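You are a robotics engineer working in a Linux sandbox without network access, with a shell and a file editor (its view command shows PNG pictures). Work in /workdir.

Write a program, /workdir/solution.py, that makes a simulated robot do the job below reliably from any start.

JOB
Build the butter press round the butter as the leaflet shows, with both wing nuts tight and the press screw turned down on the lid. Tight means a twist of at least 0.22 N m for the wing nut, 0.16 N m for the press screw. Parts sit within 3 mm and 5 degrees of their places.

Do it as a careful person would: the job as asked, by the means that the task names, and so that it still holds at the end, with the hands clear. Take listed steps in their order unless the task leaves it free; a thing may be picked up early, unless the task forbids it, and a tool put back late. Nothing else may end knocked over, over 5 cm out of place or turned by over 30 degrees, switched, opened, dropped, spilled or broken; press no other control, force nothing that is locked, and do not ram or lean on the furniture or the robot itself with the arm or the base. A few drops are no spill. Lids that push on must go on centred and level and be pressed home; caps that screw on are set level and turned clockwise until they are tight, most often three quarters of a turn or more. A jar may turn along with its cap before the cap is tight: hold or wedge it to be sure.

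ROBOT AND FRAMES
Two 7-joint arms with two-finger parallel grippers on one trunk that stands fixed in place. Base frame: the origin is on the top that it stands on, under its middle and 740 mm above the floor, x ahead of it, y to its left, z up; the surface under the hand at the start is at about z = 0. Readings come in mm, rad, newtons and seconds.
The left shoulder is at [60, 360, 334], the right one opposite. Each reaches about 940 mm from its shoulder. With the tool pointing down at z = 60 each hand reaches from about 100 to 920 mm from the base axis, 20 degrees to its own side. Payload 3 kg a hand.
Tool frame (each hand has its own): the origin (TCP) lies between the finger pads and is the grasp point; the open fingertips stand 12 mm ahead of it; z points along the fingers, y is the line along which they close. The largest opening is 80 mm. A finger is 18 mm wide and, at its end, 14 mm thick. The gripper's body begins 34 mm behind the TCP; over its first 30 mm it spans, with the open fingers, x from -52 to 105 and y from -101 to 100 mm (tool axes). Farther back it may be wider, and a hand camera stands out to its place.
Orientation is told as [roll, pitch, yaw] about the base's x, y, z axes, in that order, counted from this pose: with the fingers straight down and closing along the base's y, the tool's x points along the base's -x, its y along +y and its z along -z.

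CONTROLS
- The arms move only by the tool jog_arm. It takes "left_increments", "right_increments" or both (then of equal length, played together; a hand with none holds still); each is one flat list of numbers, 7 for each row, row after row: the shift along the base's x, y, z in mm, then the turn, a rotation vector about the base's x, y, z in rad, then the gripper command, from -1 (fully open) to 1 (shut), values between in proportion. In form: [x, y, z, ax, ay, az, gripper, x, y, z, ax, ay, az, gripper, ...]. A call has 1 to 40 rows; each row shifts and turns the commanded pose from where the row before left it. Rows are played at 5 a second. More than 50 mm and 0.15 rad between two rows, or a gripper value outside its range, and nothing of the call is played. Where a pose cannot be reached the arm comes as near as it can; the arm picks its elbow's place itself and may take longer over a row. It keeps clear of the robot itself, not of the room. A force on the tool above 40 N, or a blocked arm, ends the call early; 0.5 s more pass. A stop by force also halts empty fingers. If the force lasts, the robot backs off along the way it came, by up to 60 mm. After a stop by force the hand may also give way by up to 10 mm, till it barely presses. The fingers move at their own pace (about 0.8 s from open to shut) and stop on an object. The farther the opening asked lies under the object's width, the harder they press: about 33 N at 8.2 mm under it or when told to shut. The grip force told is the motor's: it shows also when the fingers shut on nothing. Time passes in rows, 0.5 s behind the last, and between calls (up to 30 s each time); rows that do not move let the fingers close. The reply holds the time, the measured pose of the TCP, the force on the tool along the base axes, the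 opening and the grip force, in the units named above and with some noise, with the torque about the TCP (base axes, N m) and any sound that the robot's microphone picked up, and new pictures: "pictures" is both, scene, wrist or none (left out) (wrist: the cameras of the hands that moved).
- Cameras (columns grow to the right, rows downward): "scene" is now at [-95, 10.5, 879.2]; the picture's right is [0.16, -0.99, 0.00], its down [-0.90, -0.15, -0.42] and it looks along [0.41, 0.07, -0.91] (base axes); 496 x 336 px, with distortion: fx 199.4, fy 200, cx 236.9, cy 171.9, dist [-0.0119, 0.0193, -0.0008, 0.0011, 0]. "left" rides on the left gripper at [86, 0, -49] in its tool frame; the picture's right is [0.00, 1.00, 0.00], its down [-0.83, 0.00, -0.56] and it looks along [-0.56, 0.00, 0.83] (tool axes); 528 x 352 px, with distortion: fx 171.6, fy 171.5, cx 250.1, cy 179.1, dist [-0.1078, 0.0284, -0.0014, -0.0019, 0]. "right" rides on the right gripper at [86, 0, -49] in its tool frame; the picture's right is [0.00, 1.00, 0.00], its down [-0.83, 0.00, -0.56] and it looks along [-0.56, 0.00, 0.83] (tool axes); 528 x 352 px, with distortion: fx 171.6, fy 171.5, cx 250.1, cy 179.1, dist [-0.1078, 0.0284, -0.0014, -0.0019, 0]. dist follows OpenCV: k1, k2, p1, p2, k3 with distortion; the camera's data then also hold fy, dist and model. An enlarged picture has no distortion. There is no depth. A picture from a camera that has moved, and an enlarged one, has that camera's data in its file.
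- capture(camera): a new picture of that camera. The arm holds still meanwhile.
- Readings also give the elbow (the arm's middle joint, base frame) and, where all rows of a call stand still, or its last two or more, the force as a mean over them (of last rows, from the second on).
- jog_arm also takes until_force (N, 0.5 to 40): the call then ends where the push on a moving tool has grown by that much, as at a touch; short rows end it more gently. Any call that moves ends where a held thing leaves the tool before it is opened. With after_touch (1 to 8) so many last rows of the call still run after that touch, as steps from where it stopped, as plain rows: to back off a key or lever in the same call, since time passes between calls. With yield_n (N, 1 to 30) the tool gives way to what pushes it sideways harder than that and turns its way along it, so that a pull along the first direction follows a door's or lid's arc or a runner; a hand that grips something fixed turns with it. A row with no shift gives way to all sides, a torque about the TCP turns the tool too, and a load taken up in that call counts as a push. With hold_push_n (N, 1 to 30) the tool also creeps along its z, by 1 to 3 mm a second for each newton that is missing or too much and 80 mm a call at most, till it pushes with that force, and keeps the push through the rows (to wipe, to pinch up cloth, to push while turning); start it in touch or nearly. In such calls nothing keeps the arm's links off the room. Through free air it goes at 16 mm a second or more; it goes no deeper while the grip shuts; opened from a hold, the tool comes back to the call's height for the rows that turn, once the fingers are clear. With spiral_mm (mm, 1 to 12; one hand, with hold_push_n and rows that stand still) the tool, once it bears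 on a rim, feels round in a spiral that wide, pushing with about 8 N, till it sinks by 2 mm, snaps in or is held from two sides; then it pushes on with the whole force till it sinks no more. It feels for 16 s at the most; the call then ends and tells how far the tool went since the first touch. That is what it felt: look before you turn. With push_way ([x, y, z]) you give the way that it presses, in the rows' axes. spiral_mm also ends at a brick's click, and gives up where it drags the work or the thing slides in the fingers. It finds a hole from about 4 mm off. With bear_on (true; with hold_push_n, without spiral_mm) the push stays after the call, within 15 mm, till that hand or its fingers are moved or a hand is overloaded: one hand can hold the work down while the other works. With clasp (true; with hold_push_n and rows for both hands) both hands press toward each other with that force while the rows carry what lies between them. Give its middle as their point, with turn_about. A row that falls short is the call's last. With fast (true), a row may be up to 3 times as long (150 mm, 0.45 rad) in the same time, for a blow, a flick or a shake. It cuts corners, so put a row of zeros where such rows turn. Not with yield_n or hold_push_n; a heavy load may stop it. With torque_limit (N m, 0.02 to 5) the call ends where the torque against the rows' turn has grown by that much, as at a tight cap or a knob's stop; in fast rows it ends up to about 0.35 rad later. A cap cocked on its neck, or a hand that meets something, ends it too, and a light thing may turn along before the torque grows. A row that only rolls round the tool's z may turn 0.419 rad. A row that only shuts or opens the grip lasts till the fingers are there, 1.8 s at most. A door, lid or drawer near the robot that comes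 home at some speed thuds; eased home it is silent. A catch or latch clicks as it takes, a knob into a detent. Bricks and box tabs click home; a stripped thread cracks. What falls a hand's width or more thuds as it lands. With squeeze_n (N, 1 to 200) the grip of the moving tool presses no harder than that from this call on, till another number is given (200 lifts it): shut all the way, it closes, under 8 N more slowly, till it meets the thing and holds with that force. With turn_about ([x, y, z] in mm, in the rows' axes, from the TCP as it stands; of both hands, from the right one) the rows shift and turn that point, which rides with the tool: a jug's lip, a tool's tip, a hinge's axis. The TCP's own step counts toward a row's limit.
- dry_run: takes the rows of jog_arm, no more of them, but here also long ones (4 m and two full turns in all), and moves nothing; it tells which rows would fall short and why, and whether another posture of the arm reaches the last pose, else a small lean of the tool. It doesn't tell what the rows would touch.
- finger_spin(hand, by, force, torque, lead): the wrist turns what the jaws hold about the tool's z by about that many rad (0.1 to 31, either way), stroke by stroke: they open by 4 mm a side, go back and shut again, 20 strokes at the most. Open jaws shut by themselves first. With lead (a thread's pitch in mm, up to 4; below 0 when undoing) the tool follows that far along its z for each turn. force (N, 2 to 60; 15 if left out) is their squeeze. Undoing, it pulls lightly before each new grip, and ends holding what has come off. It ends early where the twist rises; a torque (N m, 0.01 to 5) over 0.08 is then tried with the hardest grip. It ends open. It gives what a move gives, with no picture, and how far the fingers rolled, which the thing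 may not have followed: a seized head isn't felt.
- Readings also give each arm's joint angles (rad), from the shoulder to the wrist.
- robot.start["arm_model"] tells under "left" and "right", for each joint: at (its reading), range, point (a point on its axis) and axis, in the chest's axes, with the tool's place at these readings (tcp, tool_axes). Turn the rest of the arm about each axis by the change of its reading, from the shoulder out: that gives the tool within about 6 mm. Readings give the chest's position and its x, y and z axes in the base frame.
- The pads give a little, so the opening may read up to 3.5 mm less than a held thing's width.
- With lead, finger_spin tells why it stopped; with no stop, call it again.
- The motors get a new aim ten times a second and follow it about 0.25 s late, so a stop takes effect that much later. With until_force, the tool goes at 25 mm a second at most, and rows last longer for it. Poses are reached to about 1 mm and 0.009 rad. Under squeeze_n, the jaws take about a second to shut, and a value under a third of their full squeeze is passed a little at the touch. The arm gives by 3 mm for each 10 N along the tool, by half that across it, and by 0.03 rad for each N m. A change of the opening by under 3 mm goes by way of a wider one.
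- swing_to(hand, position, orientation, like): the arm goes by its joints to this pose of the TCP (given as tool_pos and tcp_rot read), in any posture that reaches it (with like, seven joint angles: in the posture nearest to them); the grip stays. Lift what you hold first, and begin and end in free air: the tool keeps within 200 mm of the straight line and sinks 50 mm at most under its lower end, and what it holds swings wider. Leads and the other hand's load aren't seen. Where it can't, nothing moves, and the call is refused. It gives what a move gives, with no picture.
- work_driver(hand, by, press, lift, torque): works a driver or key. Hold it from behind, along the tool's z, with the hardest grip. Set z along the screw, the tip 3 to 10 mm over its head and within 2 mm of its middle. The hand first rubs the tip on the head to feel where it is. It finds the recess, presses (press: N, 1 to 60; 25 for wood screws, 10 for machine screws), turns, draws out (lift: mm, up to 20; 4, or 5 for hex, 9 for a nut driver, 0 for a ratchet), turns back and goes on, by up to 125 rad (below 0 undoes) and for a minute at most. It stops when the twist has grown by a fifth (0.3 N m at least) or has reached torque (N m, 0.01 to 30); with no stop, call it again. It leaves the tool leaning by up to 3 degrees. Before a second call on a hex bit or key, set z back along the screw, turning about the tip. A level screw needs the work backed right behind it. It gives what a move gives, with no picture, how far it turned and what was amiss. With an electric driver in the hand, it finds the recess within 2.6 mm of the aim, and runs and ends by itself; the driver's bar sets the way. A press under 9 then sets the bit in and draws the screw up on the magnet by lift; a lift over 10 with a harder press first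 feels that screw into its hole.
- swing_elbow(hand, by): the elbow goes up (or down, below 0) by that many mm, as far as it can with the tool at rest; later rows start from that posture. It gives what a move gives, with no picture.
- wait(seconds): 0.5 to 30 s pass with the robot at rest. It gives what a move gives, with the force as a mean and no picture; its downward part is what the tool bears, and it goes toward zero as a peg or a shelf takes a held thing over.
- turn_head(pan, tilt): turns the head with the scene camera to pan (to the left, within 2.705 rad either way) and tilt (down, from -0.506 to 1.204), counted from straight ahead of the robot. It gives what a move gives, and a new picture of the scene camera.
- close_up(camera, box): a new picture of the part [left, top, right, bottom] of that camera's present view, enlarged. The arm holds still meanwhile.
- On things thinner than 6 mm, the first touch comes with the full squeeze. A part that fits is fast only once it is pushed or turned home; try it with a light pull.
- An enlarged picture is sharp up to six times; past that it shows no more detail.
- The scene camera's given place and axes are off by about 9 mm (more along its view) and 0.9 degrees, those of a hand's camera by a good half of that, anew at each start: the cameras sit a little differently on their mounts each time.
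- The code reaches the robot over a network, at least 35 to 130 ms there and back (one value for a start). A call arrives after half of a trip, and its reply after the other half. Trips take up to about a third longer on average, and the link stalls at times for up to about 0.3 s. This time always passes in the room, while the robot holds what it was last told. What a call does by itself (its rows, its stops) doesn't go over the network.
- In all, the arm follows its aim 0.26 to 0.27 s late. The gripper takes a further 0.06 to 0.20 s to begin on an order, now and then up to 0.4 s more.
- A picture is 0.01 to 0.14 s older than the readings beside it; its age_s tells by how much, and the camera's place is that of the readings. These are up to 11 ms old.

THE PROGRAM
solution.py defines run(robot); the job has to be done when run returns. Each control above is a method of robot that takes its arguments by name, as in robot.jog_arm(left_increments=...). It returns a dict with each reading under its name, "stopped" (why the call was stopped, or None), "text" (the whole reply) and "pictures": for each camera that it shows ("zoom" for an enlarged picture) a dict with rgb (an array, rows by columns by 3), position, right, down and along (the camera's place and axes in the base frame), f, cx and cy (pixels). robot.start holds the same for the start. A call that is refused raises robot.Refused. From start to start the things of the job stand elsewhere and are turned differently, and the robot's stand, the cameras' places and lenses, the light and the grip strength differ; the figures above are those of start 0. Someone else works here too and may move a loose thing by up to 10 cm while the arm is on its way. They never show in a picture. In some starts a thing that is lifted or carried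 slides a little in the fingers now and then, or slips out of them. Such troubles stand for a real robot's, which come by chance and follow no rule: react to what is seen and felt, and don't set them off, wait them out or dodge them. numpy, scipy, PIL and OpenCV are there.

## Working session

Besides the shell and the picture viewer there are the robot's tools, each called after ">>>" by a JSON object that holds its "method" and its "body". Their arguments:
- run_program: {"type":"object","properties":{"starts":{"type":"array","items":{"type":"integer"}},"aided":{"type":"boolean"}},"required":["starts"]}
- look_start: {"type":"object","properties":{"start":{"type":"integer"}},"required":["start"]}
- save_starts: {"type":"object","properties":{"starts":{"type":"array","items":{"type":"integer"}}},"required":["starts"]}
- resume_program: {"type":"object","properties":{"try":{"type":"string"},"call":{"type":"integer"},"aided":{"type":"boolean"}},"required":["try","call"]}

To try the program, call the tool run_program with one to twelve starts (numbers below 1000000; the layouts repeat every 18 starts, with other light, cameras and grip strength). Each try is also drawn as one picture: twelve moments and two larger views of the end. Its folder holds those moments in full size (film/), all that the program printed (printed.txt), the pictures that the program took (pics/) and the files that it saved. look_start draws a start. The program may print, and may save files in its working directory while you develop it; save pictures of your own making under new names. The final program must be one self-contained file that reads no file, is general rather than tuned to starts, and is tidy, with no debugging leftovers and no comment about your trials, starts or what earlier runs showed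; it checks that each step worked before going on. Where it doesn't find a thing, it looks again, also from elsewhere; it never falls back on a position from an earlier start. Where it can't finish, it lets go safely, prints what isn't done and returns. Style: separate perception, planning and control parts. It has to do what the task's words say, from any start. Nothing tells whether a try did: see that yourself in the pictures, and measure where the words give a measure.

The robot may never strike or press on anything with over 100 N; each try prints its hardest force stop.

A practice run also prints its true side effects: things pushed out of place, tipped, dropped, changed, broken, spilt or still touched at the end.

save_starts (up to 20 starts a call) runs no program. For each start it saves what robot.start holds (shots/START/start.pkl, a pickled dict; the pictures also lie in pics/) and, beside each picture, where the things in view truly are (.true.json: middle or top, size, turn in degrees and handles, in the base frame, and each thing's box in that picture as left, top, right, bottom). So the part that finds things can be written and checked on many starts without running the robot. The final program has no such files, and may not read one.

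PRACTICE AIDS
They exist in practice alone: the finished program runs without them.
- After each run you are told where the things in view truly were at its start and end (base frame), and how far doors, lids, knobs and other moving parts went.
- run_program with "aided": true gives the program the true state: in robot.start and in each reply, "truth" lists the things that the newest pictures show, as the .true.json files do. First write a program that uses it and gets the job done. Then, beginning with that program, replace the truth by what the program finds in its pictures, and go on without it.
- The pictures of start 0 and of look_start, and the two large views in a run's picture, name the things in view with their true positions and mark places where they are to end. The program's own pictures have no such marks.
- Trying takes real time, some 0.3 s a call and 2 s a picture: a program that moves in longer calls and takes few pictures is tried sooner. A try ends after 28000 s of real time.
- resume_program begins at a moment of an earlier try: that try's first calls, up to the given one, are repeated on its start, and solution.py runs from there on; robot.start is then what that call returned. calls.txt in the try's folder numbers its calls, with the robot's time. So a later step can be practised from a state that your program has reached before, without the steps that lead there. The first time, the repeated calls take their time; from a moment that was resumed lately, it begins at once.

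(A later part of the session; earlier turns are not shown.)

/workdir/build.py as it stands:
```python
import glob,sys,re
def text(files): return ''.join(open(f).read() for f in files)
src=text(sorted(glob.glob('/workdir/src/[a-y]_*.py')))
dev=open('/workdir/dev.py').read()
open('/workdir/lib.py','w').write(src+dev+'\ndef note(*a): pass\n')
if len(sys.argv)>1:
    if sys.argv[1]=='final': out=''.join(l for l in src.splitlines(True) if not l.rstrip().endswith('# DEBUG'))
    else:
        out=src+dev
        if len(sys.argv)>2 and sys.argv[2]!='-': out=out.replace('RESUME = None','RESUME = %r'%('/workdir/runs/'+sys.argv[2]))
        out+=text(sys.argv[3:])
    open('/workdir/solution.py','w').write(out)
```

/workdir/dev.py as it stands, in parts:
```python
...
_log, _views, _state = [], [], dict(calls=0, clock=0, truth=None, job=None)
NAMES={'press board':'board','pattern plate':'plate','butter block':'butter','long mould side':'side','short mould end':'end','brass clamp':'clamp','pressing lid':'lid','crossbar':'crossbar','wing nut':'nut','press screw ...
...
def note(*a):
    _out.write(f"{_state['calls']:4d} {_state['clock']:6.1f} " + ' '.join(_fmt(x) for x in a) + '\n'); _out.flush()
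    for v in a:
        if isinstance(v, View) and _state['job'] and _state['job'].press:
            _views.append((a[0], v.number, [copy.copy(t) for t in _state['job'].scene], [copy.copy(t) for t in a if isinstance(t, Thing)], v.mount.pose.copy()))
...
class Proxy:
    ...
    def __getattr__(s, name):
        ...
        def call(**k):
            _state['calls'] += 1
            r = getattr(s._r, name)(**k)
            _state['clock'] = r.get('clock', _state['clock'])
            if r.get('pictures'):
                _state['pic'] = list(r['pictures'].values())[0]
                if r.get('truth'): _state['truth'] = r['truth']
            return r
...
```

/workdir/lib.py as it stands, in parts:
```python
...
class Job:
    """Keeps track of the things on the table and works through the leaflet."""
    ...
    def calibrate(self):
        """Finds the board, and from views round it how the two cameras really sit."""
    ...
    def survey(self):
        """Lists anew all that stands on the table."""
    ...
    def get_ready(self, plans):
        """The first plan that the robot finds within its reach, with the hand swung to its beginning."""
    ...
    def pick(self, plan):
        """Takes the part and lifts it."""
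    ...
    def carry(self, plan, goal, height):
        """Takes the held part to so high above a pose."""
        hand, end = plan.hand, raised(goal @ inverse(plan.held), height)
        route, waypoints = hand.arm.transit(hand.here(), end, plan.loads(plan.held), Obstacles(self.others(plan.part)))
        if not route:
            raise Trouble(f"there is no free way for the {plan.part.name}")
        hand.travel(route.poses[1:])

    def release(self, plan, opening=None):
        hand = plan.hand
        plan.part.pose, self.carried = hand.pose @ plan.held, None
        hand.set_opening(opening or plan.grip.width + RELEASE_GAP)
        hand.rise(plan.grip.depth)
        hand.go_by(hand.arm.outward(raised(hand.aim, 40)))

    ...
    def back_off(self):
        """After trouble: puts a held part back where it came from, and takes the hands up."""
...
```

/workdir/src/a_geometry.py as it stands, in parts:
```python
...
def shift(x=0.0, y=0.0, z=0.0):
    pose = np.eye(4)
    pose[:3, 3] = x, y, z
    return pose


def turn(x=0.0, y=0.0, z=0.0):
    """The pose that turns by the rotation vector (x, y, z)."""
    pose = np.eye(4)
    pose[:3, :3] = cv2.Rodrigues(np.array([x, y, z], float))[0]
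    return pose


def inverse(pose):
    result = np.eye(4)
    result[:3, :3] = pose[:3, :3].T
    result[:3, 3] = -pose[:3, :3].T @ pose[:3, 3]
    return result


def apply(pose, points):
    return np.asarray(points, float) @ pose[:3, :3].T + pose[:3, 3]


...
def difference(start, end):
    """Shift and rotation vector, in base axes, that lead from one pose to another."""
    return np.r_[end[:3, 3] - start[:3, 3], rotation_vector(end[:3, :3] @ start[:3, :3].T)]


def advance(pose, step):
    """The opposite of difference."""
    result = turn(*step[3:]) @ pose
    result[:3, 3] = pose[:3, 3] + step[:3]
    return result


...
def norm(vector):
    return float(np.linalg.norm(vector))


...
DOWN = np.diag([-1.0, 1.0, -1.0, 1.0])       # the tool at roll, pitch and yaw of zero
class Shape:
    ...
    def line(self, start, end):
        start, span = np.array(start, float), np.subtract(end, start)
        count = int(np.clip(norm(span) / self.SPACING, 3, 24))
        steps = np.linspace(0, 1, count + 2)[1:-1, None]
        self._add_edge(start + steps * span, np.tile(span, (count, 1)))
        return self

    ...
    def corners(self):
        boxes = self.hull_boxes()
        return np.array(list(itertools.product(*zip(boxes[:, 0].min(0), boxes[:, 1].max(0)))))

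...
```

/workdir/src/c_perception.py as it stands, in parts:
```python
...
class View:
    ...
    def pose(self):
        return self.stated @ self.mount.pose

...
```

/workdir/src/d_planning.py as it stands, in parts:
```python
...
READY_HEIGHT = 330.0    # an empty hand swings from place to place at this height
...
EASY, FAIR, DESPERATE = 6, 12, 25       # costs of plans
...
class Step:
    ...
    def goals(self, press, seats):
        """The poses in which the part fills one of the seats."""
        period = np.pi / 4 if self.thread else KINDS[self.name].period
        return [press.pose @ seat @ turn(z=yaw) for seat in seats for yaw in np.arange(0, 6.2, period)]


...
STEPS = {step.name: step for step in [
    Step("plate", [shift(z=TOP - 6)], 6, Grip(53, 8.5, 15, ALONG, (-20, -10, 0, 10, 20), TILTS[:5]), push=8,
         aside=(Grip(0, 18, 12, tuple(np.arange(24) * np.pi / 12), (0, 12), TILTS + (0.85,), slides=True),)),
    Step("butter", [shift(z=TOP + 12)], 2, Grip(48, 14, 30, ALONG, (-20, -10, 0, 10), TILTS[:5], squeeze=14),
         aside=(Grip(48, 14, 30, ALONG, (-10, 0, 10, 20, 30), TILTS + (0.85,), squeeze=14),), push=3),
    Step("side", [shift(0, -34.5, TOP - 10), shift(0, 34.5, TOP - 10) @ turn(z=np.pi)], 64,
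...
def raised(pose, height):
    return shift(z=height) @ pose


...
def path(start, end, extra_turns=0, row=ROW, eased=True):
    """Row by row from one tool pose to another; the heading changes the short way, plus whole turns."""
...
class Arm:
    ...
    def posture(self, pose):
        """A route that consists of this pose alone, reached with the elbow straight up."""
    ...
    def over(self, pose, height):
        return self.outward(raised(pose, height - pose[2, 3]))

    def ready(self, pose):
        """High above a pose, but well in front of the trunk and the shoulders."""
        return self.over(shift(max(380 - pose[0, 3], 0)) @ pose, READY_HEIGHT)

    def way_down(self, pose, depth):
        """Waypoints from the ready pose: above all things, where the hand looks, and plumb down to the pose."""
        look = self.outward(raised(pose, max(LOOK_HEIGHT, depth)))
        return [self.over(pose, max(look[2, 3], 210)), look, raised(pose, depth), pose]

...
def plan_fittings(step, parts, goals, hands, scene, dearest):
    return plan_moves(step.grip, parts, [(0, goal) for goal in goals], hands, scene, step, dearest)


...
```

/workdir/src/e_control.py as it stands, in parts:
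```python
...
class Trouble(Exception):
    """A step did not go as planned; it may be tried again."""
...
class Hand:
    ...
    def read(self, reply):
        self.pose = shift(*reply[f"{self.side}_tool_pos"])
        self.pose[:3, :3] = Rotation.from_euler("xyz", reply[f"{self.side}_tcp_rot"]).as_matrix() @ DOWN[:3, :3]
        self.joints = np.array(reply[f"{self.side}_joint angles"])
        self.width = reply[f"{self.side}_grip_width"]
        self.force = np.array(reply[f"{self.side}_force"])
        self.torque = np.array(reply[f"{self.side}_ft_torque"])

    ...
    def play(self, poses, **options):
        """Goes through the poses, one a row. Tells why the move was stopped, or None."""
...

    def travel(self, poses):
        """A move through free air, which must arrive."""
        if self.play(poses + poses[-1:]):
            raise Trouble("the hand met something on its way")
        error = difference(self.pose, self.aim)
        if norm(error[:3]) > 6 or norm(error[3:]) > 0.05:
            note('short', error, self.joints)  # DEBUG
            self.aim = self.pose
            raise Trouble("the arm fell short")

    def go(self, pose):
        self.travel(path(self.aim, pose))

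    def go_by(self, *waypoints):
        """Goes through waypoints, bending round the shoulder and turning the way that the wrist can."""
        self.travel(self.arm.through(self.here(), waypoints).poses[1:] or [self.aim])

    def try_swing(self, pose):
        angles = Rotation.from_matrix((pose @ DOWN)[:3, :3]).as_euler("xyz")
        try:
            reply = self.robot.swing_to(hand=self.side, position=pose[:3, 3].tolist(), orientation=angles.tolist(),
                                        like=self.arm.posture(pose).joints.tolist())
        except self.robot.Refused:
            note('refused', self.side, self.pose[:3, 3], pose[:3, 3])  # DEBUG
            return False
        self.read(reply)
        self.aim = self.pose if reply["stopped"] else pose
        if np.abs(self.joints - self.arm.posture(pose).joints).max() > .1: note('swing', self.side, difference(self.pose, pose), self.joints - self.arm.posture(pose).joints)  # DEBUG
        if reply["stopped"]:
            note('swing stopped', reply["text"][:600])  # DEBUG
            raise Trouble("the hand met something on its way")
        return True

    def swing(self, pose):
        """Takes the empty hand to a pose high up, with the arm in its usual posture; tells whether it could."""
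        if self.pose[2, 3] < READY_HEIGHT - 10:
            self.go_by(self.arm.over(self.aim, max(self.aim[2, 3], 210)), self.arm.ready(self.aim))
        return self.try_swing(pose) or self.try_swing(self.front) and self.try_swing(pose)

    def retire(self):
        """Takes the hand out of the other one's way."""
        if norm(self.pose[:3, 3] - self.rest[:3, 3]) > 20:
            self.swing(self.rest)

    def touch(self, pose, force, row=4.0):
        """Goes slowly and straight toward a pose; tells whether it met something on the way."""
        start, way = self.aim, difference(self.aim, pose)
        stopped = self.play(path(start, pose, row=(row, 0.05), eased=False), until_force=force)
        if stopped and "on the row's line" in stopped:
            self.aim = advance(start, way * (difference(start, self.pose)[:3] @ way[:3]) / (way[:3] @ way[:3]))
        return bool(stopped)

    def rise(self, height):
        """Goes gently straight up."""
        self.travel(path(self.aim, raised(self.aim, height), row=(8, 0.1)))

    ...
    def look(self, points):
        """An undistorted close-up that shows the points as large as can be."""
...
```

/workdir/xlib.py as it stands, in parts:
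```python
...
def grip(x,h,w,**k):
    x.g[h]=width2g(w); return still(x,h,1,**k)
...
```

```bash
cd /workdir && cat > ed.py <<'EOF'
def sub(f,a,b):
    f='/workdir/src/'+f if '.' in f and f[1]=='_' else f
    s=open(f).read(); assert s.count(a)==1,(f,a[:60],s.count(a)); open(f,'w').write(s.replace(a,b))
def between(f,a,b,new):
    f='/workdir/src/'+f
    s=open(f).read(); assert s.count(a)==1,(f,a,s.count(a)); i=s.index(a); j=s.index(b,i+1) if b else len(s)
    open(f,'w').write(s[:i]+new+s[j:])
EOF
python - <<'EOF'
from ed import *
between('e_control.py','    def travel(self, poses):','    def go(self, pose):','''    def travel(self, poses):
        """A move through free air, which must arrive. Where the hand has given way before, its aim is set right."""
        if self.play(poses + poses[-1:]):
            raise Trouble("the hand met something on its way")
        for _ in range(3):
            error = difference(self.aim, self.pose)
            if norm(error[:3]) < 2.2 and norm(error[3:]) < 0.02:
                return
            note('off', error, self.joints)  # DEBUG
            self.aim = self.pose
            if norm(error[:3]) > 12 or self.play(path(self.aim, poses[-1]) + poses[-1:]):
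                break
        raise Trouble("the arm fell short")

''')
between('e_control.py','    def swing(self, pose):','    def retire(self):','''    def swing(self, pose):
        """Takes the empty hand to a pose high up, with the arm in its usual posture; tells whether it could."""
        if self.pose[2, 3] < READY_HEIGHT - 10:
            self.go_by(self.arm.over(self.aim, max(self.aim[2, 3], 210)), self.arm.ready(self.aim))
        for stop in self.arm.round_shoulder(self.aim, pose):
            self.try_swing(stop)
        return self.try_swing(pose) or self.try_swing(self.front) and self.try_swing(pose)

''')
sub('e_control.py','''            self.aim = advance(start, way * (difference(start, self.pose)[:3] @ way[:3]) / (way[:3] @ way[:3]))
''','''            on_line = advance(start, way * (difference(start, self.pose)[:3] @ way[:3]) / (way[:3] @ way[:3]))
            self.aim = on_line if norm(difference(on_line, self.pose)[:3]) < 1.6 else self.pose
''')
sub('d_planning.py','''    def way_down(self, pose, depth):''','''    def round_shoulder(self, start, end):
        """The stops that divide a wide swing round the shoulder into short ones."""
        shoulder = self.points[0] * [1, 1, 0]
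        first, last = (np.arctan2(pose[1, 3] - shoulder[1], pose[0, 3] - shoulder[0]) for pose in (start, end))
        ways = np.linspace(first, last, int(abs(last - first) / 1.3) + 2)[1:-1]
        return [shift(*shoulder) @ turn(z=way) @ shift(480, 0, 420) @ DOWN for way in ways]

    def way_down(self, pose, depth):''')
sub('e_control.py','''note('swing stopped', reply["text"][:600])''','''note('swing stopped', reply["stopped"], self.pose[:3, 3], self.joints)''')
sub('e_control.py','''        if np.abs(self.joints - self.arm.posture(pose).joints).max() > .1:''','''        if np.abs(self.joints - self.arm.posture(pose).joints).max() > .3:''')
sub('dev.py','''            if r.get('pictures'):''','''            for line in r.get('text', '').splitlines():
                if any(w in line.lower() for w in ('sound', 'heard', 'thud', 'click', 'crack', 'slid', 'gave way')): note('TEXT', name, line[:250])
            if r.get('pictures'):''')
EOF
cat > x6.py <<'EOF'

def _tr(name): return [(x['centre'], x['yaw'], x['tilt']) for x in _state['truth'] if NAMES.get(x['name']) == name]
def _w(self):
    self.calibrate(); self.survey()
    rng = np.random.default_rng(int(abs(self.press.pose[0, 3]) * 1000))
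    todo = [t for t in self.things if t.name in STEPS]
    for k in rng.permutation(len(todo)):
        part = todo[k]; step = STEPS[part.name]
        for attempt in range(2):
            try:
                plan = self.get_ready(plan_fittings(step, [part], self.goals(step), self.hands, self.scene, FAIR))
                if not plan: note('NOPLAN', part.name); break
                hand = plan.hand
                self.pick(plan); t0 = _state['clock']
                self.carry(plan, plan.goal, plan.hover)
                part.pose = hand.pose @ plan.held
                v = hand.look(apply(part.pose, 2 * part.shape.corners())); note('INHAND', part, hand.width, v)
                self.carry(plan, plan.origin, plan.grip.depth)
                part.pose = hand.pose @ plan.held
                v = hand.look(apply(part.pose, 2 * part.shape.corners())); note('INHAND', part, hand.width, v, _state['clock'] - t0)
                hand.touch(raised(plan.origin @ inverse(plan.held), -3), 10, row=2.5)
                self.release(plan); part.pose = plan.origin
                break
            except Dropped as t:
                note('DROPPED', part.name, 'from', hand.pose[:3, 3], 'origin', part.pose[:2, 3]); self.carried = None
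                v = hand.look([hand.aim[:3,3]+[-250,-250,-200], hand.aim[:3,3]+[250,250,-200]]); note('  lies', _tr(part.name), v)
                hand.rise(40); self.things.remove(part); self.survey(); note('  lies', _tr(part.name))
                break
            except Trouble as t:
                note('TROUBLE', part.name, str(t))
                try: self.back_off(); self.survey()
                except Trouble as t: note('TROUBLE2', str(t))
                if part not in self.things:
                    c = [t for t in self.things if t.name == part.name and t not in todo]
                    if not c: break
                    part = c[0]
        todo = [t if t in self.things or t is part else t for t in todo]
Job.work = _w
EOF
python build.py dev - x6.py
```

```text
(no output)
```

>>> {"method": "run_program", "body": {"starts": [100,101,102,103,104,105,106,107,108,109,110,111], "aided": true}}

```text
start 100: the program ran to its end; ended at 599 s after 295 calls; force stops 0; side effects: none; picture: runs/025_start100/film.png
truly, at the start (base frame, mm): press board middle [315.0, 60.0, 79.0], turned -98.0 degrees; pattern plate middle [154.0, 179.0, 9.0], turned -78.0 degrees; butter block middle [289.0, 459.0, 24.0], turned -116.0 degrees; long mould side middle [425.0, 355.0, 45.0], turned -82.0 degrees; short mould end middle [461.0, -193.0, 40.0], turned -95.0 degrees; brass clamp middle [355.0, -124.0, 18.0], turned -109.0 degrees; long mould side middle [476.0, 362.0, 45.0], turned -82.0 degrees; short mould end middle [456.0, -252.0, 40.0], turned -95.0 degrees; brass clamp middle [224.0, -131.0, 18.0], turned -104.0 degrees; pressing lid middle [336.0, -286.0, 17.0], turned -98.0 degrees; crossbar middle [473.0, 9.0, 11.0],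 turned -96.0 degrees; wing nut middle [187.0, -265.0, 11.0], turned -59.0 degrees; wing nut middle [234.0, -273.0, 11.0], turned -104.0 degrees; press screw middle [451.0, -310.0, 44.0], turned -95.0 degrees; grooved block middle [450.0, 359.0, 9.0], turned -82.0 degrees; leaflet middle [638.0, 70.0, 133.0], turned -90.0 degrees
truly, at the end (base frame, mm): press board middle [315.0, 60.0, 79.0], turned -98.0 degrees; pattern plate middle [153.0, 179.0, 9.0], turned -78.0 degrees; butter block middle [289.0, 459.0, 24.0], turned -116.0 degrees; long mould side middle [426.0, 354.0, 45.0], turned -82.0 degrees; short mould end middle [461.0, -192.0, 40.0], turned -95.0 degrees; brass clamp middle [355.0, -124.0, 18.0], turned -109.0 degrees; long mould side middle [477.0, 362.0, 45.0], turned -82.0 degrees; short mould end middle [457.0, -251.0, 40.0], turned -95.0 degrees; brass clamp middle [224.0, -132.0, 18.0], turned -104.0 degrees; pressing lid middle [338.0, -287.0, 17.0], turned -98.0 degrees; crossbar middle [473.0, 9.0, 11.0], turned -96.0 degrees; wing nut middle [187.0, -265.0, 11.0], turned -59.0 degrees; wing nut middle [234.0, -272.0, 11.0], turned -104.0 degrees; press screw middle [450.0, -310.0, 44.0], turned -95.0 degrees; grooved block middle [451.0, 358.0, 9.0], turned -82.0 degrees; butter dish middle [289.0, 459.0, 5.0], turned -116.0 degrees

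start 101: the program ran to its end; ended at 541 s after 268 calls; force stops 0; side effects: none; picture: runs/025_start101/film.png
truly, at the start (base frame, mm): press board middle [312.0, 38.0, 79.0], turned -88.0 degrees; pattern plate middle [162.0, 231.0, 9.0], turned -111.0 degrees; butter block middle [245.0, 459.0, 24.0], turned -77.0 degrees; long mould side middle [427.0, 371.0, 45.0], turned -72.0 degrees; short mould end middle [461.0, -213.0, 40.0], turned -87.0 degrees; brass clamp middle [277.0, -131.0, 18.0], turned -90.0 degrees; long mould side middle [477.0, 387.0, 45.0], turned -72.0 degrees; short mould end middle [464.0, -273.0, 40.0], turned -87.0 degrees; brass clamp middle [313.0, -192.0, 18.0], turned -90.0 degrees; pressing lid middle [338.0, -288.0, 17.0], turned -93.0 degrees; crossbar middle [464.0, 110.0, 11.0], turned -92.0 degrees; wing nut middle [211.0, -275.0, 11.0], turned -102.0 degrees; wing nut middle [271.0, -340.0, 11.0], turned -86.0 degrees; press screw middle [467.0, -331.0, 44.0], turned -87.0 degrees; grooved block middle [452.0, 379.0, 9.0], turned -72.0 degrees; holding block middle [464.0, -273.0, 12.0], turned -87.0 degrees
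truly, at the end (base frame, mm): press board middle [312.0, 38.0, 79.0], turned -88.0 degrees; pattern plate middle [162.0, 231.0, 9.0], turned -111.0 degrees; butter block middle [245.0, 459.0, 24.0], turned -77.0 degrees; long mould side middle [430.0, 371.0, 45.0], turned -72.0 degrees; short mould end middle [460.0, -211.0, 40.0], turned -87.0 degrees; brass clamp middle [278.0, -131.0, 18.0], turned -90.0 degrees; long mould side middle [480.0, 387.0, 45.0], turned -72.0 degrees; short mould end middle [464.0, -272.0, 40.0], turned -87.0 degrees; brass clamp middle [311.0, -192.0, 18.0], turned -90.0 degrees; pressing lid middle [338.0, -290.0, 17.0], turned -93.0 degrees; crossbar middle [465.0, 109.0, 11.0], turned -92.0 degrees; wing nut middle [211.0, -275.0, 11.0], turned -102.0 degrees; wing nut middle [271.0, -340.0, 11.0], turned -86.0 degrees; press screw middle [467.0, -329.0, 44.0], turned -86.0 degrees; grooved block middle [454.0, 379.0, 9.0], turned -72.0 degrees; butter dish middle [245.0, 459.0, 5.0], turned -77.0 degrees

start 102: the program ran to its end; ended at 563 s after 266 calls; force stops 0; side effects: none; picture: runs/025_start102/film.png
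truly, at the start (base frame, mm): press board middle [271.0, 67.0, 79.0], turned -104.0 degrees; pattern plate middle [215.0, 288.0, 9.0], turned -128.0 degrees; butter block middle [239.0, 474.0, 24.0], turned -73.0 degrees; long mould side middle [413.0, 338.0, 45.0], turned -110.0 degrees; short mould end middle [474.0, -168.0, 40.0], turned -100.0 degrees; brass clamp middle [216.0, -133.0, 18.0], turned -98.0 degrees; long mould side middle [461.0, 320.0, 45.0], turned -110.0 degrees; short mould end middle [464.0, -228.0, 40.0], turned -100.0 degrees; brass clamp middle [183.0, -180.0, 18.0], turned -95.0 degrees; pressing lid middle [319.0, -257.0, 17.0], turned -86.0 degrees; crossbar middle [455.0, 80.0, 11.0], turned -101.0 degrees; wing nut middle [157.0, -242.0, 11.0], turned -96.0 degrees; wing nut middle [340.0, -354.0, 11.0], turned -79.0 degrees; press screw middle [454.0, -285.0, 44.0], turned -100.0 degrees; leaflet middle [638.0, 70.0, 133.0], turned -90.0 degrees; grooved block middle [437.0, 329.0, 9.0], turned -110.0 degrees
truly, at the end (base frame, mm): press board middle [271.0, 67.0, 79.0], turned -104.0 degrees; pattern plate middle [215.0, 288.0, 9.0], turned -128.0 degrees; butter block middle [239.0, 474.0, 24.0], turned -73.0 degrees; long mould side middle [413.0, 338.0, 45.0], turned -110.0 degrees; short mould end middle [475.0, -168.0, 40.0], turned -100.0 degrees; brass clamp middle [217.0, -132.0, 18.0], turned -98.0 degrees; long mould side middle [462.0, 319.0, 45.0], turned -110.0 degrees; short mould end middle [464.0, -228.0, 40.0], turned -100.0 degrees; brass clamp middle [182.0, -179.0, 18.0], turned -95.0 degrees; pressing lid middle [368.0, -241.0, 17.0], turned -84.0 degrees; crossbar middle [457.0, 80.0, 11.0], turned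 -100.0 degrees; wing nut middle [157.0, -242.0, 11.0], turned -96.0 degrees; wing nut middle [341.0, -354.0, 11.0], turned -79.0 degrees; press screw middle [454.0, -285.0, 44.0], turned -100.0 degrees; leaflet middle [638.0, 70.0, 133.0], turned -90.0 degrees; grooved block middle [437.0, 329.0, 9.0], turned -110.0 degrees

start 103: the program ran to its end; ended at 703 s after 333 calls; force stops 0; side effects: none; picture: runs/025_start103/film.png
truly, at the start (base frame, mm): press board middle [342.0, 79.0, 79.0], turned -92.0 degrees; pattern plate middle [162.0, 211.0, 9.0], turned -105.0 degrees; butter block middle [275.0, 442.0, 24.0], turned -100.0 degrees; long mould side middle [432.0, 398.0, 45.0], turned -100.0 degrees; short mould end middle [448.0, -178.0, 40.0], turned -88.0 degrees; brass clamp middle [194.0, -95.0, 18.0], turned -93.0 degrees; long mould side middle [483.0, 388.0, 45.0], turned -100.0 degrees; short mould end middle [451.0, -238.0, 40.0], turned -88.0 degrees; brass clamp middle [229.0, -165.0, 18.0], turned -108.0 degrees; pressing lid middle [340.0, -311.0, 17.0], turned -109.0 degrees; crossbar middle [492.0, 35.0, 11.0], turned -97.0 degrees; wing nut middle [203.0, -238.0, 11.0], turned -88.0 degrees; wing nut middle [260.0, -325.0, 11.0], turned -115.0 degrees; press screw middle [453.0, -296.0, 44.0], turned -88.0 degrees; grooved block middle [457.0, 393.0, 9.0], turned -100.0 degrees; leaflet middle [638.0, 70.0, 133.0], turned -90.0 degrees
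truly, at the end (base frame, mm): press board middle [342.0, 79.0, 79.0], turned -92.0 degrees; pattern plate middle [162.0, 210.0, 9.0], turned -105.0 degrees; butter block middle [273.0, 442.0, 24.0], turned -101.0 degrees; long mould side middle [432.0, 398.0, 45.0], turned -100.0 degrees; brass clamp middle [193.0, -94.0, 18.0], turned -93.0 degrees; long mould side middle [483.0, 389.0, 45.0], turned -100.0 degrees; brass clamp middle [229.0, -167.0, 18.0], turned -108.0 degrees; pressing lid middle [343.0, 79.0, 45.0], turned -102.0 degrees; crossbar middle [492.0, 35.0, 11.0], turned -97.0 degrees; wing nut middle [204.0, -238.0, 11.0], turned -88.0 degrees; wing nut middle [260.0, -325.0, 11.0], turned -115.0 degrees; press screw middle [453.0, -296.0, 44.0], turned -85.0 degrees; copper hopper middle [244.0, -475.0, 21.0], turned -90.0 degrees; holding block middle [451.0, -238.0, 12.0], turned -88.0 degrees; oak grip middle [304.0, -580.0, 19.0], turned -90.0 degrees; grounds drawer middle [73.0, -580.0, 23.0], turned -90.0 degrees

start 104: the program ran to its end; ended at 480 s after 220 calls; force stops 0; side effects: none; picture: runs/025_start104/film.png
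truly, at the start (base frame, mm): press board middle [301.0, 50.0, 79.0], turned -71.0 degrees; pattern plate middle [179.0, 279.0, 9.0], turned -115.0 degrees; butter block middle [258.0, 458.0, 24.0], turned -112.0 degrees; long mould side middle [401.0, 424.0, 45.0], turned -102.0 degrees; short mould end middle [463.0, -210.0, 40.0], turned -87.0 degrees; brass clamp middle [298.0, -132.0, 18.0], turned -99.0 degrees; long mould side middle [452.0, 413.0, 45.0], turned -102.0 degrees; short mould end middle [466.0, -270.0, 40.0], turned -87.0 degrees; brass clamp middle [256.0, -190.0, 18.0], turned -86.0 degrees; pressing lid middle [326.0, -280.0, 17.0], turned -90.0 degrees; crossbar middle [470.0, -12.0, 11.0], turned -87.0 degrees; wing nut middle [196.0, -140.0, 11.0], turned -113.0 degrees; wing nut middle [167.0, -223.0, 11.0], turned -54.0 degrees; press screw middle [469.0, -328.0, 44.0], turned -87.0 degrees; leaflet middle [619.0, 70.0, 133.0], turned -87.0 degrees; grooved block middle [427.0, 419.0, 9.0], turned -102.0 degrees
truly, at the end (base frame, mm): press board middle [301.0, 50.0, 79.0], turned -71.0 degrees; pattern plate middle [179.0, 279.0, 9.0], turned -115.0 degrees; butter block middle [260.0, 458.0, 24.0], turned -112.0 degrees; long mould side middle [402.0, 423.0, 45.0], turned -102.0 degrees; short mould end middle [464.0, -210.0, 40.0], turned -87.0 degrees; brass clamp middle [298.0, -132.0, 18.0], turned -99.0 degrees; long mould side middle [452.0, 413.0, 45.0], turned -102.0 degrees; short mould end middle [467.0, -271.0, 40.0], turned -87.0 degrees; brass clamp middle [256.0, -189.0, 18.0], turned -85.0 degrees; pressing lid middle [327.0, -281.0, 17.0], turned -89.0 degrees; crossbar middle [470.0, -12.0, 11.0], turned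 -87.0 degrees; wing nut middle [196.0, -139.0, 11.0], turned -113.0 degrees; wing nut middle [167.0, -223.0, 11.0], turned -54.0 degrees; press screw middle [469.0, -328.0, 44.0], turned -87.0 degrees; holding block middle [466.0, -271.0, 12.0], turned -87.0 degrees; copper hopper middle [244.0, -475.0, 21.0], turned -90.0 degrees

start 105: the program ran to its end; ended at 565 s after 273 calls; force stops 0; side effects: press end1 on the floor; picture: runs/025_start105/film.png
truly, at the start (base frame, mm): press board middle [294.0, 45.0, 79.0], turned -88.0 degrees; pattern plate middle [193.0, 299.0, 9.0], turned -68.0 degrees; butter block middle [298.0, 457.0, 24.0], turned -96.0 degrees; long mould side middle [399.0, 377.0, 45.0], turned -87.0 degrees; short mould end middle [472.0, -157.0, 40.0], turned -99.0 degrees; brass clamp middle [339.0, -139.0, 18.0], turned -85.0 degrees; long mould side middle [451.0, 380.0, 45.0], turned -87.0 degrees; short mould end middle [462.0, -216.0, 40.0], turned -99.0 degrees; brass clamp middle [228.0, -186.0, 18.0], turned -102.0 degrees; pressing lid middle [348.0, -255.0, 17.0], turned -96.0 degrees; crossbar middle [457.0, 143.0, 11.0], turned -94.0 degrees; wing nut middle [150.0, -245.0, 11.0], turned -105.0 degrees; wing nut middle [259.0, -333.0, 11.0], turned -82.0 degrees; press screw middle [453.0, -273.0, 44.0], turned -99.0 degrees; leaflet middle [638.0, 70.0, 133.0], turned -90.0 degrees; grooved block middle [425.0, 379.0, 9.0], turned -87.0 degrees
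truly, at the end (base frame, mm): press board middle [294.0, 45.0, 79.0], turned -88.0 degrees; pattern plate middle [193.0, 299.0, 9.0], turned -68.0 degrees; butter block middle [298.0, 457.0, 24.0], turned -96.0 degrees; long mould side middle [399.0, 377.0, 45.0], turned -87.0 degrees; short mould end middle [470.0, -156.0, 40.0], turned -99.0 degrees; brass clamp middle [339.0, -139.0, 18.0], turned -85.0 degrees; long mould side middle [452.0, 381.0, 45.0], turned -87.0 degrees; short mould end middle [-281.0, -716.0, -733.0], turned -146.0 degrees; brass clamp middle [229.0, -186.0, 18.0], turned -101.0 degrees; pressing lid middle [348.0, -254.0, 17.0], turned -96.0 degrees; crossbar middle [405.0, 133.0, 11.0], turned -92.0 degrees; wing nut middle [150.0, -245.0, 11.0], turned -105.0 degrees; wing nut middle [259.0, -333.0, 11.0], turned -82.0 degrees; press screw middle [453.0, -274.0, 44.0], turned -99.0 degrees; holding block middle [462.0, -216.0, 12.0], turned -99.0 degrees; copper hopper middle [244.0, -475.0, 21.0], turned -90.0 degrees

start 106: the program ran to its end; ended at 605 s after 282 calls; force stops 0; side effects: none; picture: runs/025_start106/film.png
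truly, at the start (base frame, mm): press board middle [283.0, 49.0, 79.0], turned -65.0 degrees; pattern plate middle [242.0, 287.0, 9.0], turned -100.0 degrees; butter block middle [243.0, 478.0, 24.0], turned -121.0 degrees; long mould side middle [387.0, 319.0, 45.0], turned -94.0 degrees; short mould end middle [469.0, -199.0, 40.0], turned -74.0 degrees; brass clamp middle [263.0, -136.0, 18.0], turned -91.0 degrees; long mould side middle [439.0, 315.0, 45.0], turned -94.0 degrees; short mould end middle [486.0, -256.0, 40.0], turned -74.0 degrees; brass clamp middle [350.0, -188.0, 18.0], turned -87.0 degrees; pressing lid middle [357.0, -317.0, 17.0], turned -114.0 degrees; crossbar middle [456.0, 20.0, 11.0], turned -89.0 degrees; wing nut middle [246.0, -256.0, 11.0], turned -117.0 degrees; wing nut middle [156.0, -231.0, 11.0], turned -114.0 degrees; press screw middle [502.0, -312.0, 44.0], turned -74.0 degrees; holding block middle [486.0, -256.0, 12.0], turned -74.0 degrees; leaflet middle [617.0, 126.0, 133.0], turned -89.0 degrees
truly, at the end (base frame, mm): press board middle [283.0, 49.0, 79.0], turned -65.0 degrees; pattern plate middle [242.0, 287.0, 9.0], turned -100.0 degrees; butter block middle [243.0, 476.0, 24.0], turned -121.0 degrees; long mould side middle [388.0, 318.0, 45.0], turned -94.0 degrees; short mould end middle [470.0, -199.0, 40.0], turned -73.0 degrees; brass clamp middle [262.0, -135.0, 18.0], turned -91.0 degrees; long mould side middle [439.0, 315.0, 45.0], turned -94.0 degrees; short mould end middle [486.0, -256.0, 40.0], turned -74.0 degrees; brass clamp middle [350.0, -189.0, 18.0], turned -87.0 degrees; pressing lid middle [268.0, -361.0, 17.0], turned -119.0 degrees; crossbar middle [456.0, 20.0, 11.0], turned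 -89.0 degrees; wing nut middle [246.0, -256.0, 11.0], turned -117.0 degrees; wing nut middle [156.0, -230.0, 11.0], turned -115.0 degrees; press screw middle [502.0, -313.0, 44.0], turned -74.0 degrees; grooved block middle [413.0, 317.0, 9.0], turned -94.0 degrees; butter dish middle [243.0, 478.0, 5.0], turned -121.0 degrees

start 107: the program ran to its end; ended at 635 s after 300 calls; force stops 0; side effects: none; picture: runs/025_start107/film.png
truly, at the start (base frame, mm): press board middle [334.0, 89.0, 79.0], turned -90.0 degrees; pattern plate middle [194.0, 291.0, 9.0], turned -67.0 degrees; butter block middle [263.0, 479.0, 24.0], turned -113.0 degrees; long mould side middle [392.0, 342.0, 45.0], turned -85.0 degrees; short mould end middle [443.0, -121.0, 40.0], turned -73.0 degrees; brass clamp middle [193.0, -40.0, 18.0], turned -76.0 degrees; long mould side middle [444.0, 347.0, 45.0], turned -85.0 degrees; short mould end middle [460.0, -179.0, 40.0], turned -73.0 degrees; brass clamp middle [184.0, -178.0, 18.0], turned -121.0 degrees; pressing lid middle [323.0, -275.0, 17.0], turned -95.0 degrees; crossbar middle [442.0, 110.0, 11.0], turned -90.0 degrees; wing nut middle [188.0, -257.0, 11.0], turned -116.0 degrees; wing nut middle [222.0, -329.0, 11.0], turned -90.0 degrees; press screw middle [477.0, -234.0, 44.0], turned -73.0 degrees; grooved block middle [418.0, 344.0, 9.0], turned -85.0 degrees; holding block middle [460.0, -179.0, 12.0], turned -73.0 degrees
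truly, at the end (base frame, mm): press board middle [331.0, 89.0, 79.0], turned -89.0 degrees; pattern plate middle [194.0, 291.0, 9.0], turned -67.0 degrees; butter block middle [263.0, 480.0, 24.0], turned -113.0 degrees; long mould side middle [392.0, 342.0, 45.0], turned -85.0 degrees; short mould end middle [443.0, -121.0, 40.0], turned -73.0 degrees; brass clamp middle [194.0, -39.0, 18.0], turned -76.0 degrees; long mould side middle [443.0, 347.0, 45.0], turned -85.0 degrees; short mould end middle [460.0, -180.0, 40.0], turned -73.0 degrees; brass clamp middle [184.0, -178.0, 18.0], turned -121.0 degrees; pressing lid middle [323.0, -276.0, 17.0], turned -95.0 degrees; crossbar middle [442.0, 110.0, 11.0], turned -90.0 degrees; wing nut middle [158.0, -242.0, 8.0], turned -117.0 degrees; wing nut middle [222.0, -329.0, 11.0], turned -90.0 degrees; press screw middle [477.0, -235.0, 44.0], turned -78.0 degrees; grooved block middle [418.0, 344.0, 9.0], turned -85.0 degrees; butter dish middle [263.0, 479.0, 5.0], turned -113.0 degrees

start 108: the program ran to its end; ended at 554 s after 257 calls; force stops 1, the hardest at 40 N; side effects: none; picture: runs/025_start108/film.png
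truly, at the start (base frame, mm): press board middle [291.0, 64.0, 79.0], turned -100.0 degrees; pattern plate middle [258.0, 298.0, 9.0], turned -82.0 degrees; butter block middle [237.0, 472.0, 24.0], turned -117.0 degrees; long mould side middle [409.0, 325.0, 45.0], turned -100.0 degrees; short mould end middle [471.0, -159.0, 40.0], turned -86.0 degrees; brass clamp middle [357.0, -133.0, 18.0], turned -82.0 degrees; long mould side middle [460.0, 316.0, 45.0], turned -100.0 degrees; short mould end middle [475.0, -218.0, 40.0], turned -86.0 degrees; brass clamp middle [169.0, -180.0, 18.0], turned -121.0 degrees; pressing lid middle [366.0, -233.0, 17.0], turned -74.0 degrees; crossbar middle [463.0, 74.0, 11.0], turned -81.0 degrees; wing nut middle [272.0, -255.0, 11.0], turned -57.0 degrees; wing nut middle [167.0, -255.0, 11.0], turned -70.0 degrees; press screw middle [479.0, -276.0, 44.0], turned -86.0 degrees; holding block middle [475.0, -218.0, 12.0], turned -86.0 degrees; leaflet middle [621.0, 122.0, 133.0], turned -87.0 degrees
truly, at the end (base frame, mm): press board middle [291.0, 64.0, 79.0], turned -100.0 degrees; pattern plate middle [258.0, 298.0, 9.0], turned -82.0 degrees; butter block middle [238.0, 472.0, 24.0], turned -117.0 degrees; long mould side middle [409.0, 324.0, 45.0], turned -100.0 degrees; short mould end middle [471.0, -158.0, 40.0], turned -86.0 degrees; brass clamp middle [357.0, -134.0, 18.0], turned -81.0 degrees; long mould side middle [461.0, 316.0, 45.0], turned -100.0 degrees; short mould end middle [476.0, -218.0, 40.0], turned -86.0 degrees; brass clamp middle [168.0, -180.0, 18.0], turned -121.0 degrees; pressing lid middle [365.0, -232.0, 17.0], turned -74.0 degrees; crossbar middle [463.0, 74.0, 11.0], turned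 -81.0 degrees; wing nut middle [271.0, -257.0, 11.0], turned -56.0 degrees; wing nut middle [167.0, -255.0, 11.0], turned -70.0 degrees; press screw middle [478.0, -277.0, 44.0], turned -84.0 degrees; holding block middle [475.0, -218.0, 12.0], turned -86.0 degrees; leaflet middle [621.0, 122.0, 133.0], turned -87.0 degrees

start 109: the program ran to its end; ended at 587 s after 277 calls; force stops 0; side effects: none; picture: runs/025_start109/film.png
truly, at the start (base frame, mm): press board middle [292.0, 46.0, 79.0], turned -82.0 degrees; pattern plate middle [327.0, 257.0, 9.0], turned -110.0 degrees; butter block middle [295.0, 459.0, 24.0], turned -84.0 degrees; long mould side middle [419.0, 395.0, 45.0], turned -95.0 degrees; short mould end middle [444.0, -122.0, 40.0], turned -80.0 degrees; brass clamp middle [280.0, -141.0, 18.0], turned -92.0 degrees; long mould side middle [471.0, 391.0, 45.0], turned -95.0 degrees; short mould end middle [454.0, -181.0, 40.0], turned -80.0 degrees; brass clamp middle [234.0, -178.0, 18.0], turned -98.0 degrees; pressing lid middle [346.0, -229.0, 17.0], turned -85.0 degrees; crossbar middle [496.0, 72.0, 11.0], turned -90.0 degrees; wing nut middle [148.0, -194.0, 11.0], turned -110.0 degrees; wing nut middle [366.0, -328.0, 11.0], turned -74.0 degrees; press screw middle [464.0, -239.0, 44.0], turned -80.0 degrees; leaflet middle [638.0, 70.0, 133.0], turned -90.0 degrees; grooved block middle [445.0, 393.0, 9.0], turned -95.0 degrees
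truly, at the end (base frame, mm): press board middle [292.0, 46.0, 79.0], turned -82.0 degrees; pattern plate middle [329.0, 257.0, 9.0], turned -110.0 degrees; butter block middle [296.0, 459.0, 24.0], turned -84.0 degrees; long mould side middle [419.0, 395.0, 45.0], turned -95.0 degrees; short mould end middle [444.0, -123.0, 40.0], turned -80.0 degrees; brass clamp middle [280.0, -141.0, 18.0], turned -92.0 degrees; long mould side middle [472.0, 391.0, 45.0], turned -95.0 degrees; short mould end middle [455.0, -181.0, 40.0], turned -80.0 degrees; brass clamp middle [234.0, -177.0, 18.0], turned -98.0 degrees; crossbar middle [496.0, 72.0, 11.0], turned -90.0 degrees; wing nut middle [149.0, -195.0, 11.0], turned -110.0 degrees; grooved block middle [445.0, 393.0, 9.0], turned -95.0 degrees; butter dish middle [295.0, 459.0, 5.0], turned -84.0 degrees; leaflet middle [638.0, 70.0, 133.0], turned -90.0 degrees

start 110: the program ran to its end; ended at 484 s after 222 calls; force stops 0; side effects: none; picture: runs/025_start110/film.png
truly, at the start (base frame, mm): press board middle [278.0, 52.0, 79.0], turned -89.0 degrees; pattern plate middle [269.0, 290.0, 9.0], turned -98.0 degrees; butter block middle [241.0, 462.0, 24.0], turned -66.0 degrees; long mould side middle [414.0, 376.0, 45.0], turned -99.0 degrees; short mould end middle [470.0, -197.0, 40.0], turned -65.0 degrees; brass clamp middle [345.0, -125.0, 18.0], turned -82.0 degrees; long mould side middle [466.0, 369.0, 45.0], turned -99.0 degrees; short mould end middle [495.0, -252.0, 40.0], turned -65.0 degrees; brass clamp middle [185.0, -158.0, 18.0], turned -64.0 degrees; pressing lid middle [353.0, -243.0, 17.0], turned -97.0 degrees; crossbar middle [432.0, 101.0, 11.0],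 turned -68.0 degrees; wing nut middle [186.0, -235.0, 11.0], turned -86.0 degrees; wing nut middle [328.0, -360.0, 11.0], turned -83.0 degrees; press screw middle [519.0, -305.0, 44.0], turned -65.0 degrees; holding block middle [495.0, -252.0, 12.0], turned -65.0 degrees; grooved block middle [440.0, 372.0, 9.0], turned -99.0 degrees
truly, at the end (base frame, mm): press board middle [278.0, 52.0, 79.0], turned -89.0 degrees; pattern plate middle [270.0, 291.0, 9.0], turned -98.0 degrees; butter block middle [241.0, 462.0, 24.0], turned -66.0 degrees; long mould side middle [414.0, 376.0, 45.0], turned -99.0 degrees; short mould end middle [470.0, -197.0, 40.0], turned -65.0 degrees; brass clamp middle [345.0, -125.0, 18.0], turned -82.0 degrees; long mould side middle [466.0, 369.0, 45.0], turned -98.0 degrees; short mould end middle [496.0, -251.0, 40.0], turned -65.0 degrees; brass clamp middle [185.0, -158.0, 18.0], turned -64.0 degrees; pressing lid middle [353.0, -243.0, 17.0], turned -97.0 degrees; crossbar middle [433.0, 102.0, 11.0], turned -68.0 degrees; wing nut middle [187.0, -235.0, 11.0], turned -86.0 degrees; wing nut middle [328.0, -360.0, 11.0], turned -83.0 degrees; press screw middle [520.0, -305.0, 44.0], turned -65.0 degrees; butter dish middle [241.0, 462.0, 5.0], turned -66.0 degrees; grooved block middle [440.0, 372.0, 9.0], turned -99.0 degrees

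start 111: the program ran to its end; ended at 547 s after 255 calls; force stops 0; side effects: none; picture: runs/025_start111/film.png
truly, at the start (base frame, mm): press board middle [322.0, 84.0, 79.0], turned -92.0 degrees; pattern plate middle [196.0, 185.0, 9.0], turned -91.0 degrees; butter block middle [276.0, 466.0, 24.0], turned -86.0 degrees; long mould side middle [417.0, 386.0, 45.0], turned -111.0 degrees; short mould end middle [450.0, -155.0, 40.0], turned -92.0 degrees; brass clamp middle [179.0, -101.0, 18.0], turned -78.0 degrees; long mould side middle [465.0, 367.0, 45.0], turned -111.0 degrees; short mould end middle [448.0, -215.0, 40.0], turned -92.0 degrees; brass clamp middle [188.0, -186.0, 18.0], turned -55.0 degrees; pressing lid middle [330.0, -291.0, 17.0], turned -104.0 degrees; crossbar middle [492.0, 61.0, 11.0], turned -91.0 degrees; wing nut middle [196.0, -260.0, 11.0], turned -119.0 degrees; wing nut middle [249.0, -316.0, 11.0], turned -79.0 degrees; press screw middle [447.0, -273.0, 44.0], turned -92.0 degrees; grooved block middle [441.0, 376.0, 9.0], turned -111.0 degrees; leaflet middle [629.0, 14.0, 133.0], turned -89.0 degrees
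truly, at the end (base frame, mm): press board middle [322.0, 84.0, 79.0], turned -92.0 degrees; pattern plate middle [198.0, 186.0, 9.0], turned -91.0 degrees; butter block middle [278.0, 467.0, 24.0], turned -84.0 degrees; long mould side middle [417.0, 385.0, 45.0], turned -111.0 degrees; short mould end middle [449.0, -155.0, 40.0], turned -92.0 degrees; brass clamp middle [180.0, -102.0, 18.0], turned -78.0 degrees; long mould side middle [465.0, 366.0, 45.0], turned -111.0 degrees; short mould end middle [448.0, -215.0, 40.0], turned -91.0 degrees; brass clamp middle [189.0, -186.0, 18.0], turned -55.0 degrees; pressing lid middle [331.0, -291.0, 17.0], turned -104.0 degrees; crossbar middle [492.0, 61.0, 11.0], turned -91.0 degrees; wing nut middle [196.0, -262.0, 11.0], turned -119.0 degrees; wing nut middle [249.0, -316.0, 11.0], turned -79.0 degrees; press screw middle [445.0, -274.0, 44.0], turned -95.0 degrees; butter dish middle [276.0, 466.0, 5.0], turned -86.0 degrees; grooved block middle [441.0, 376.0, 9.0], turned -111.0 degrees
```

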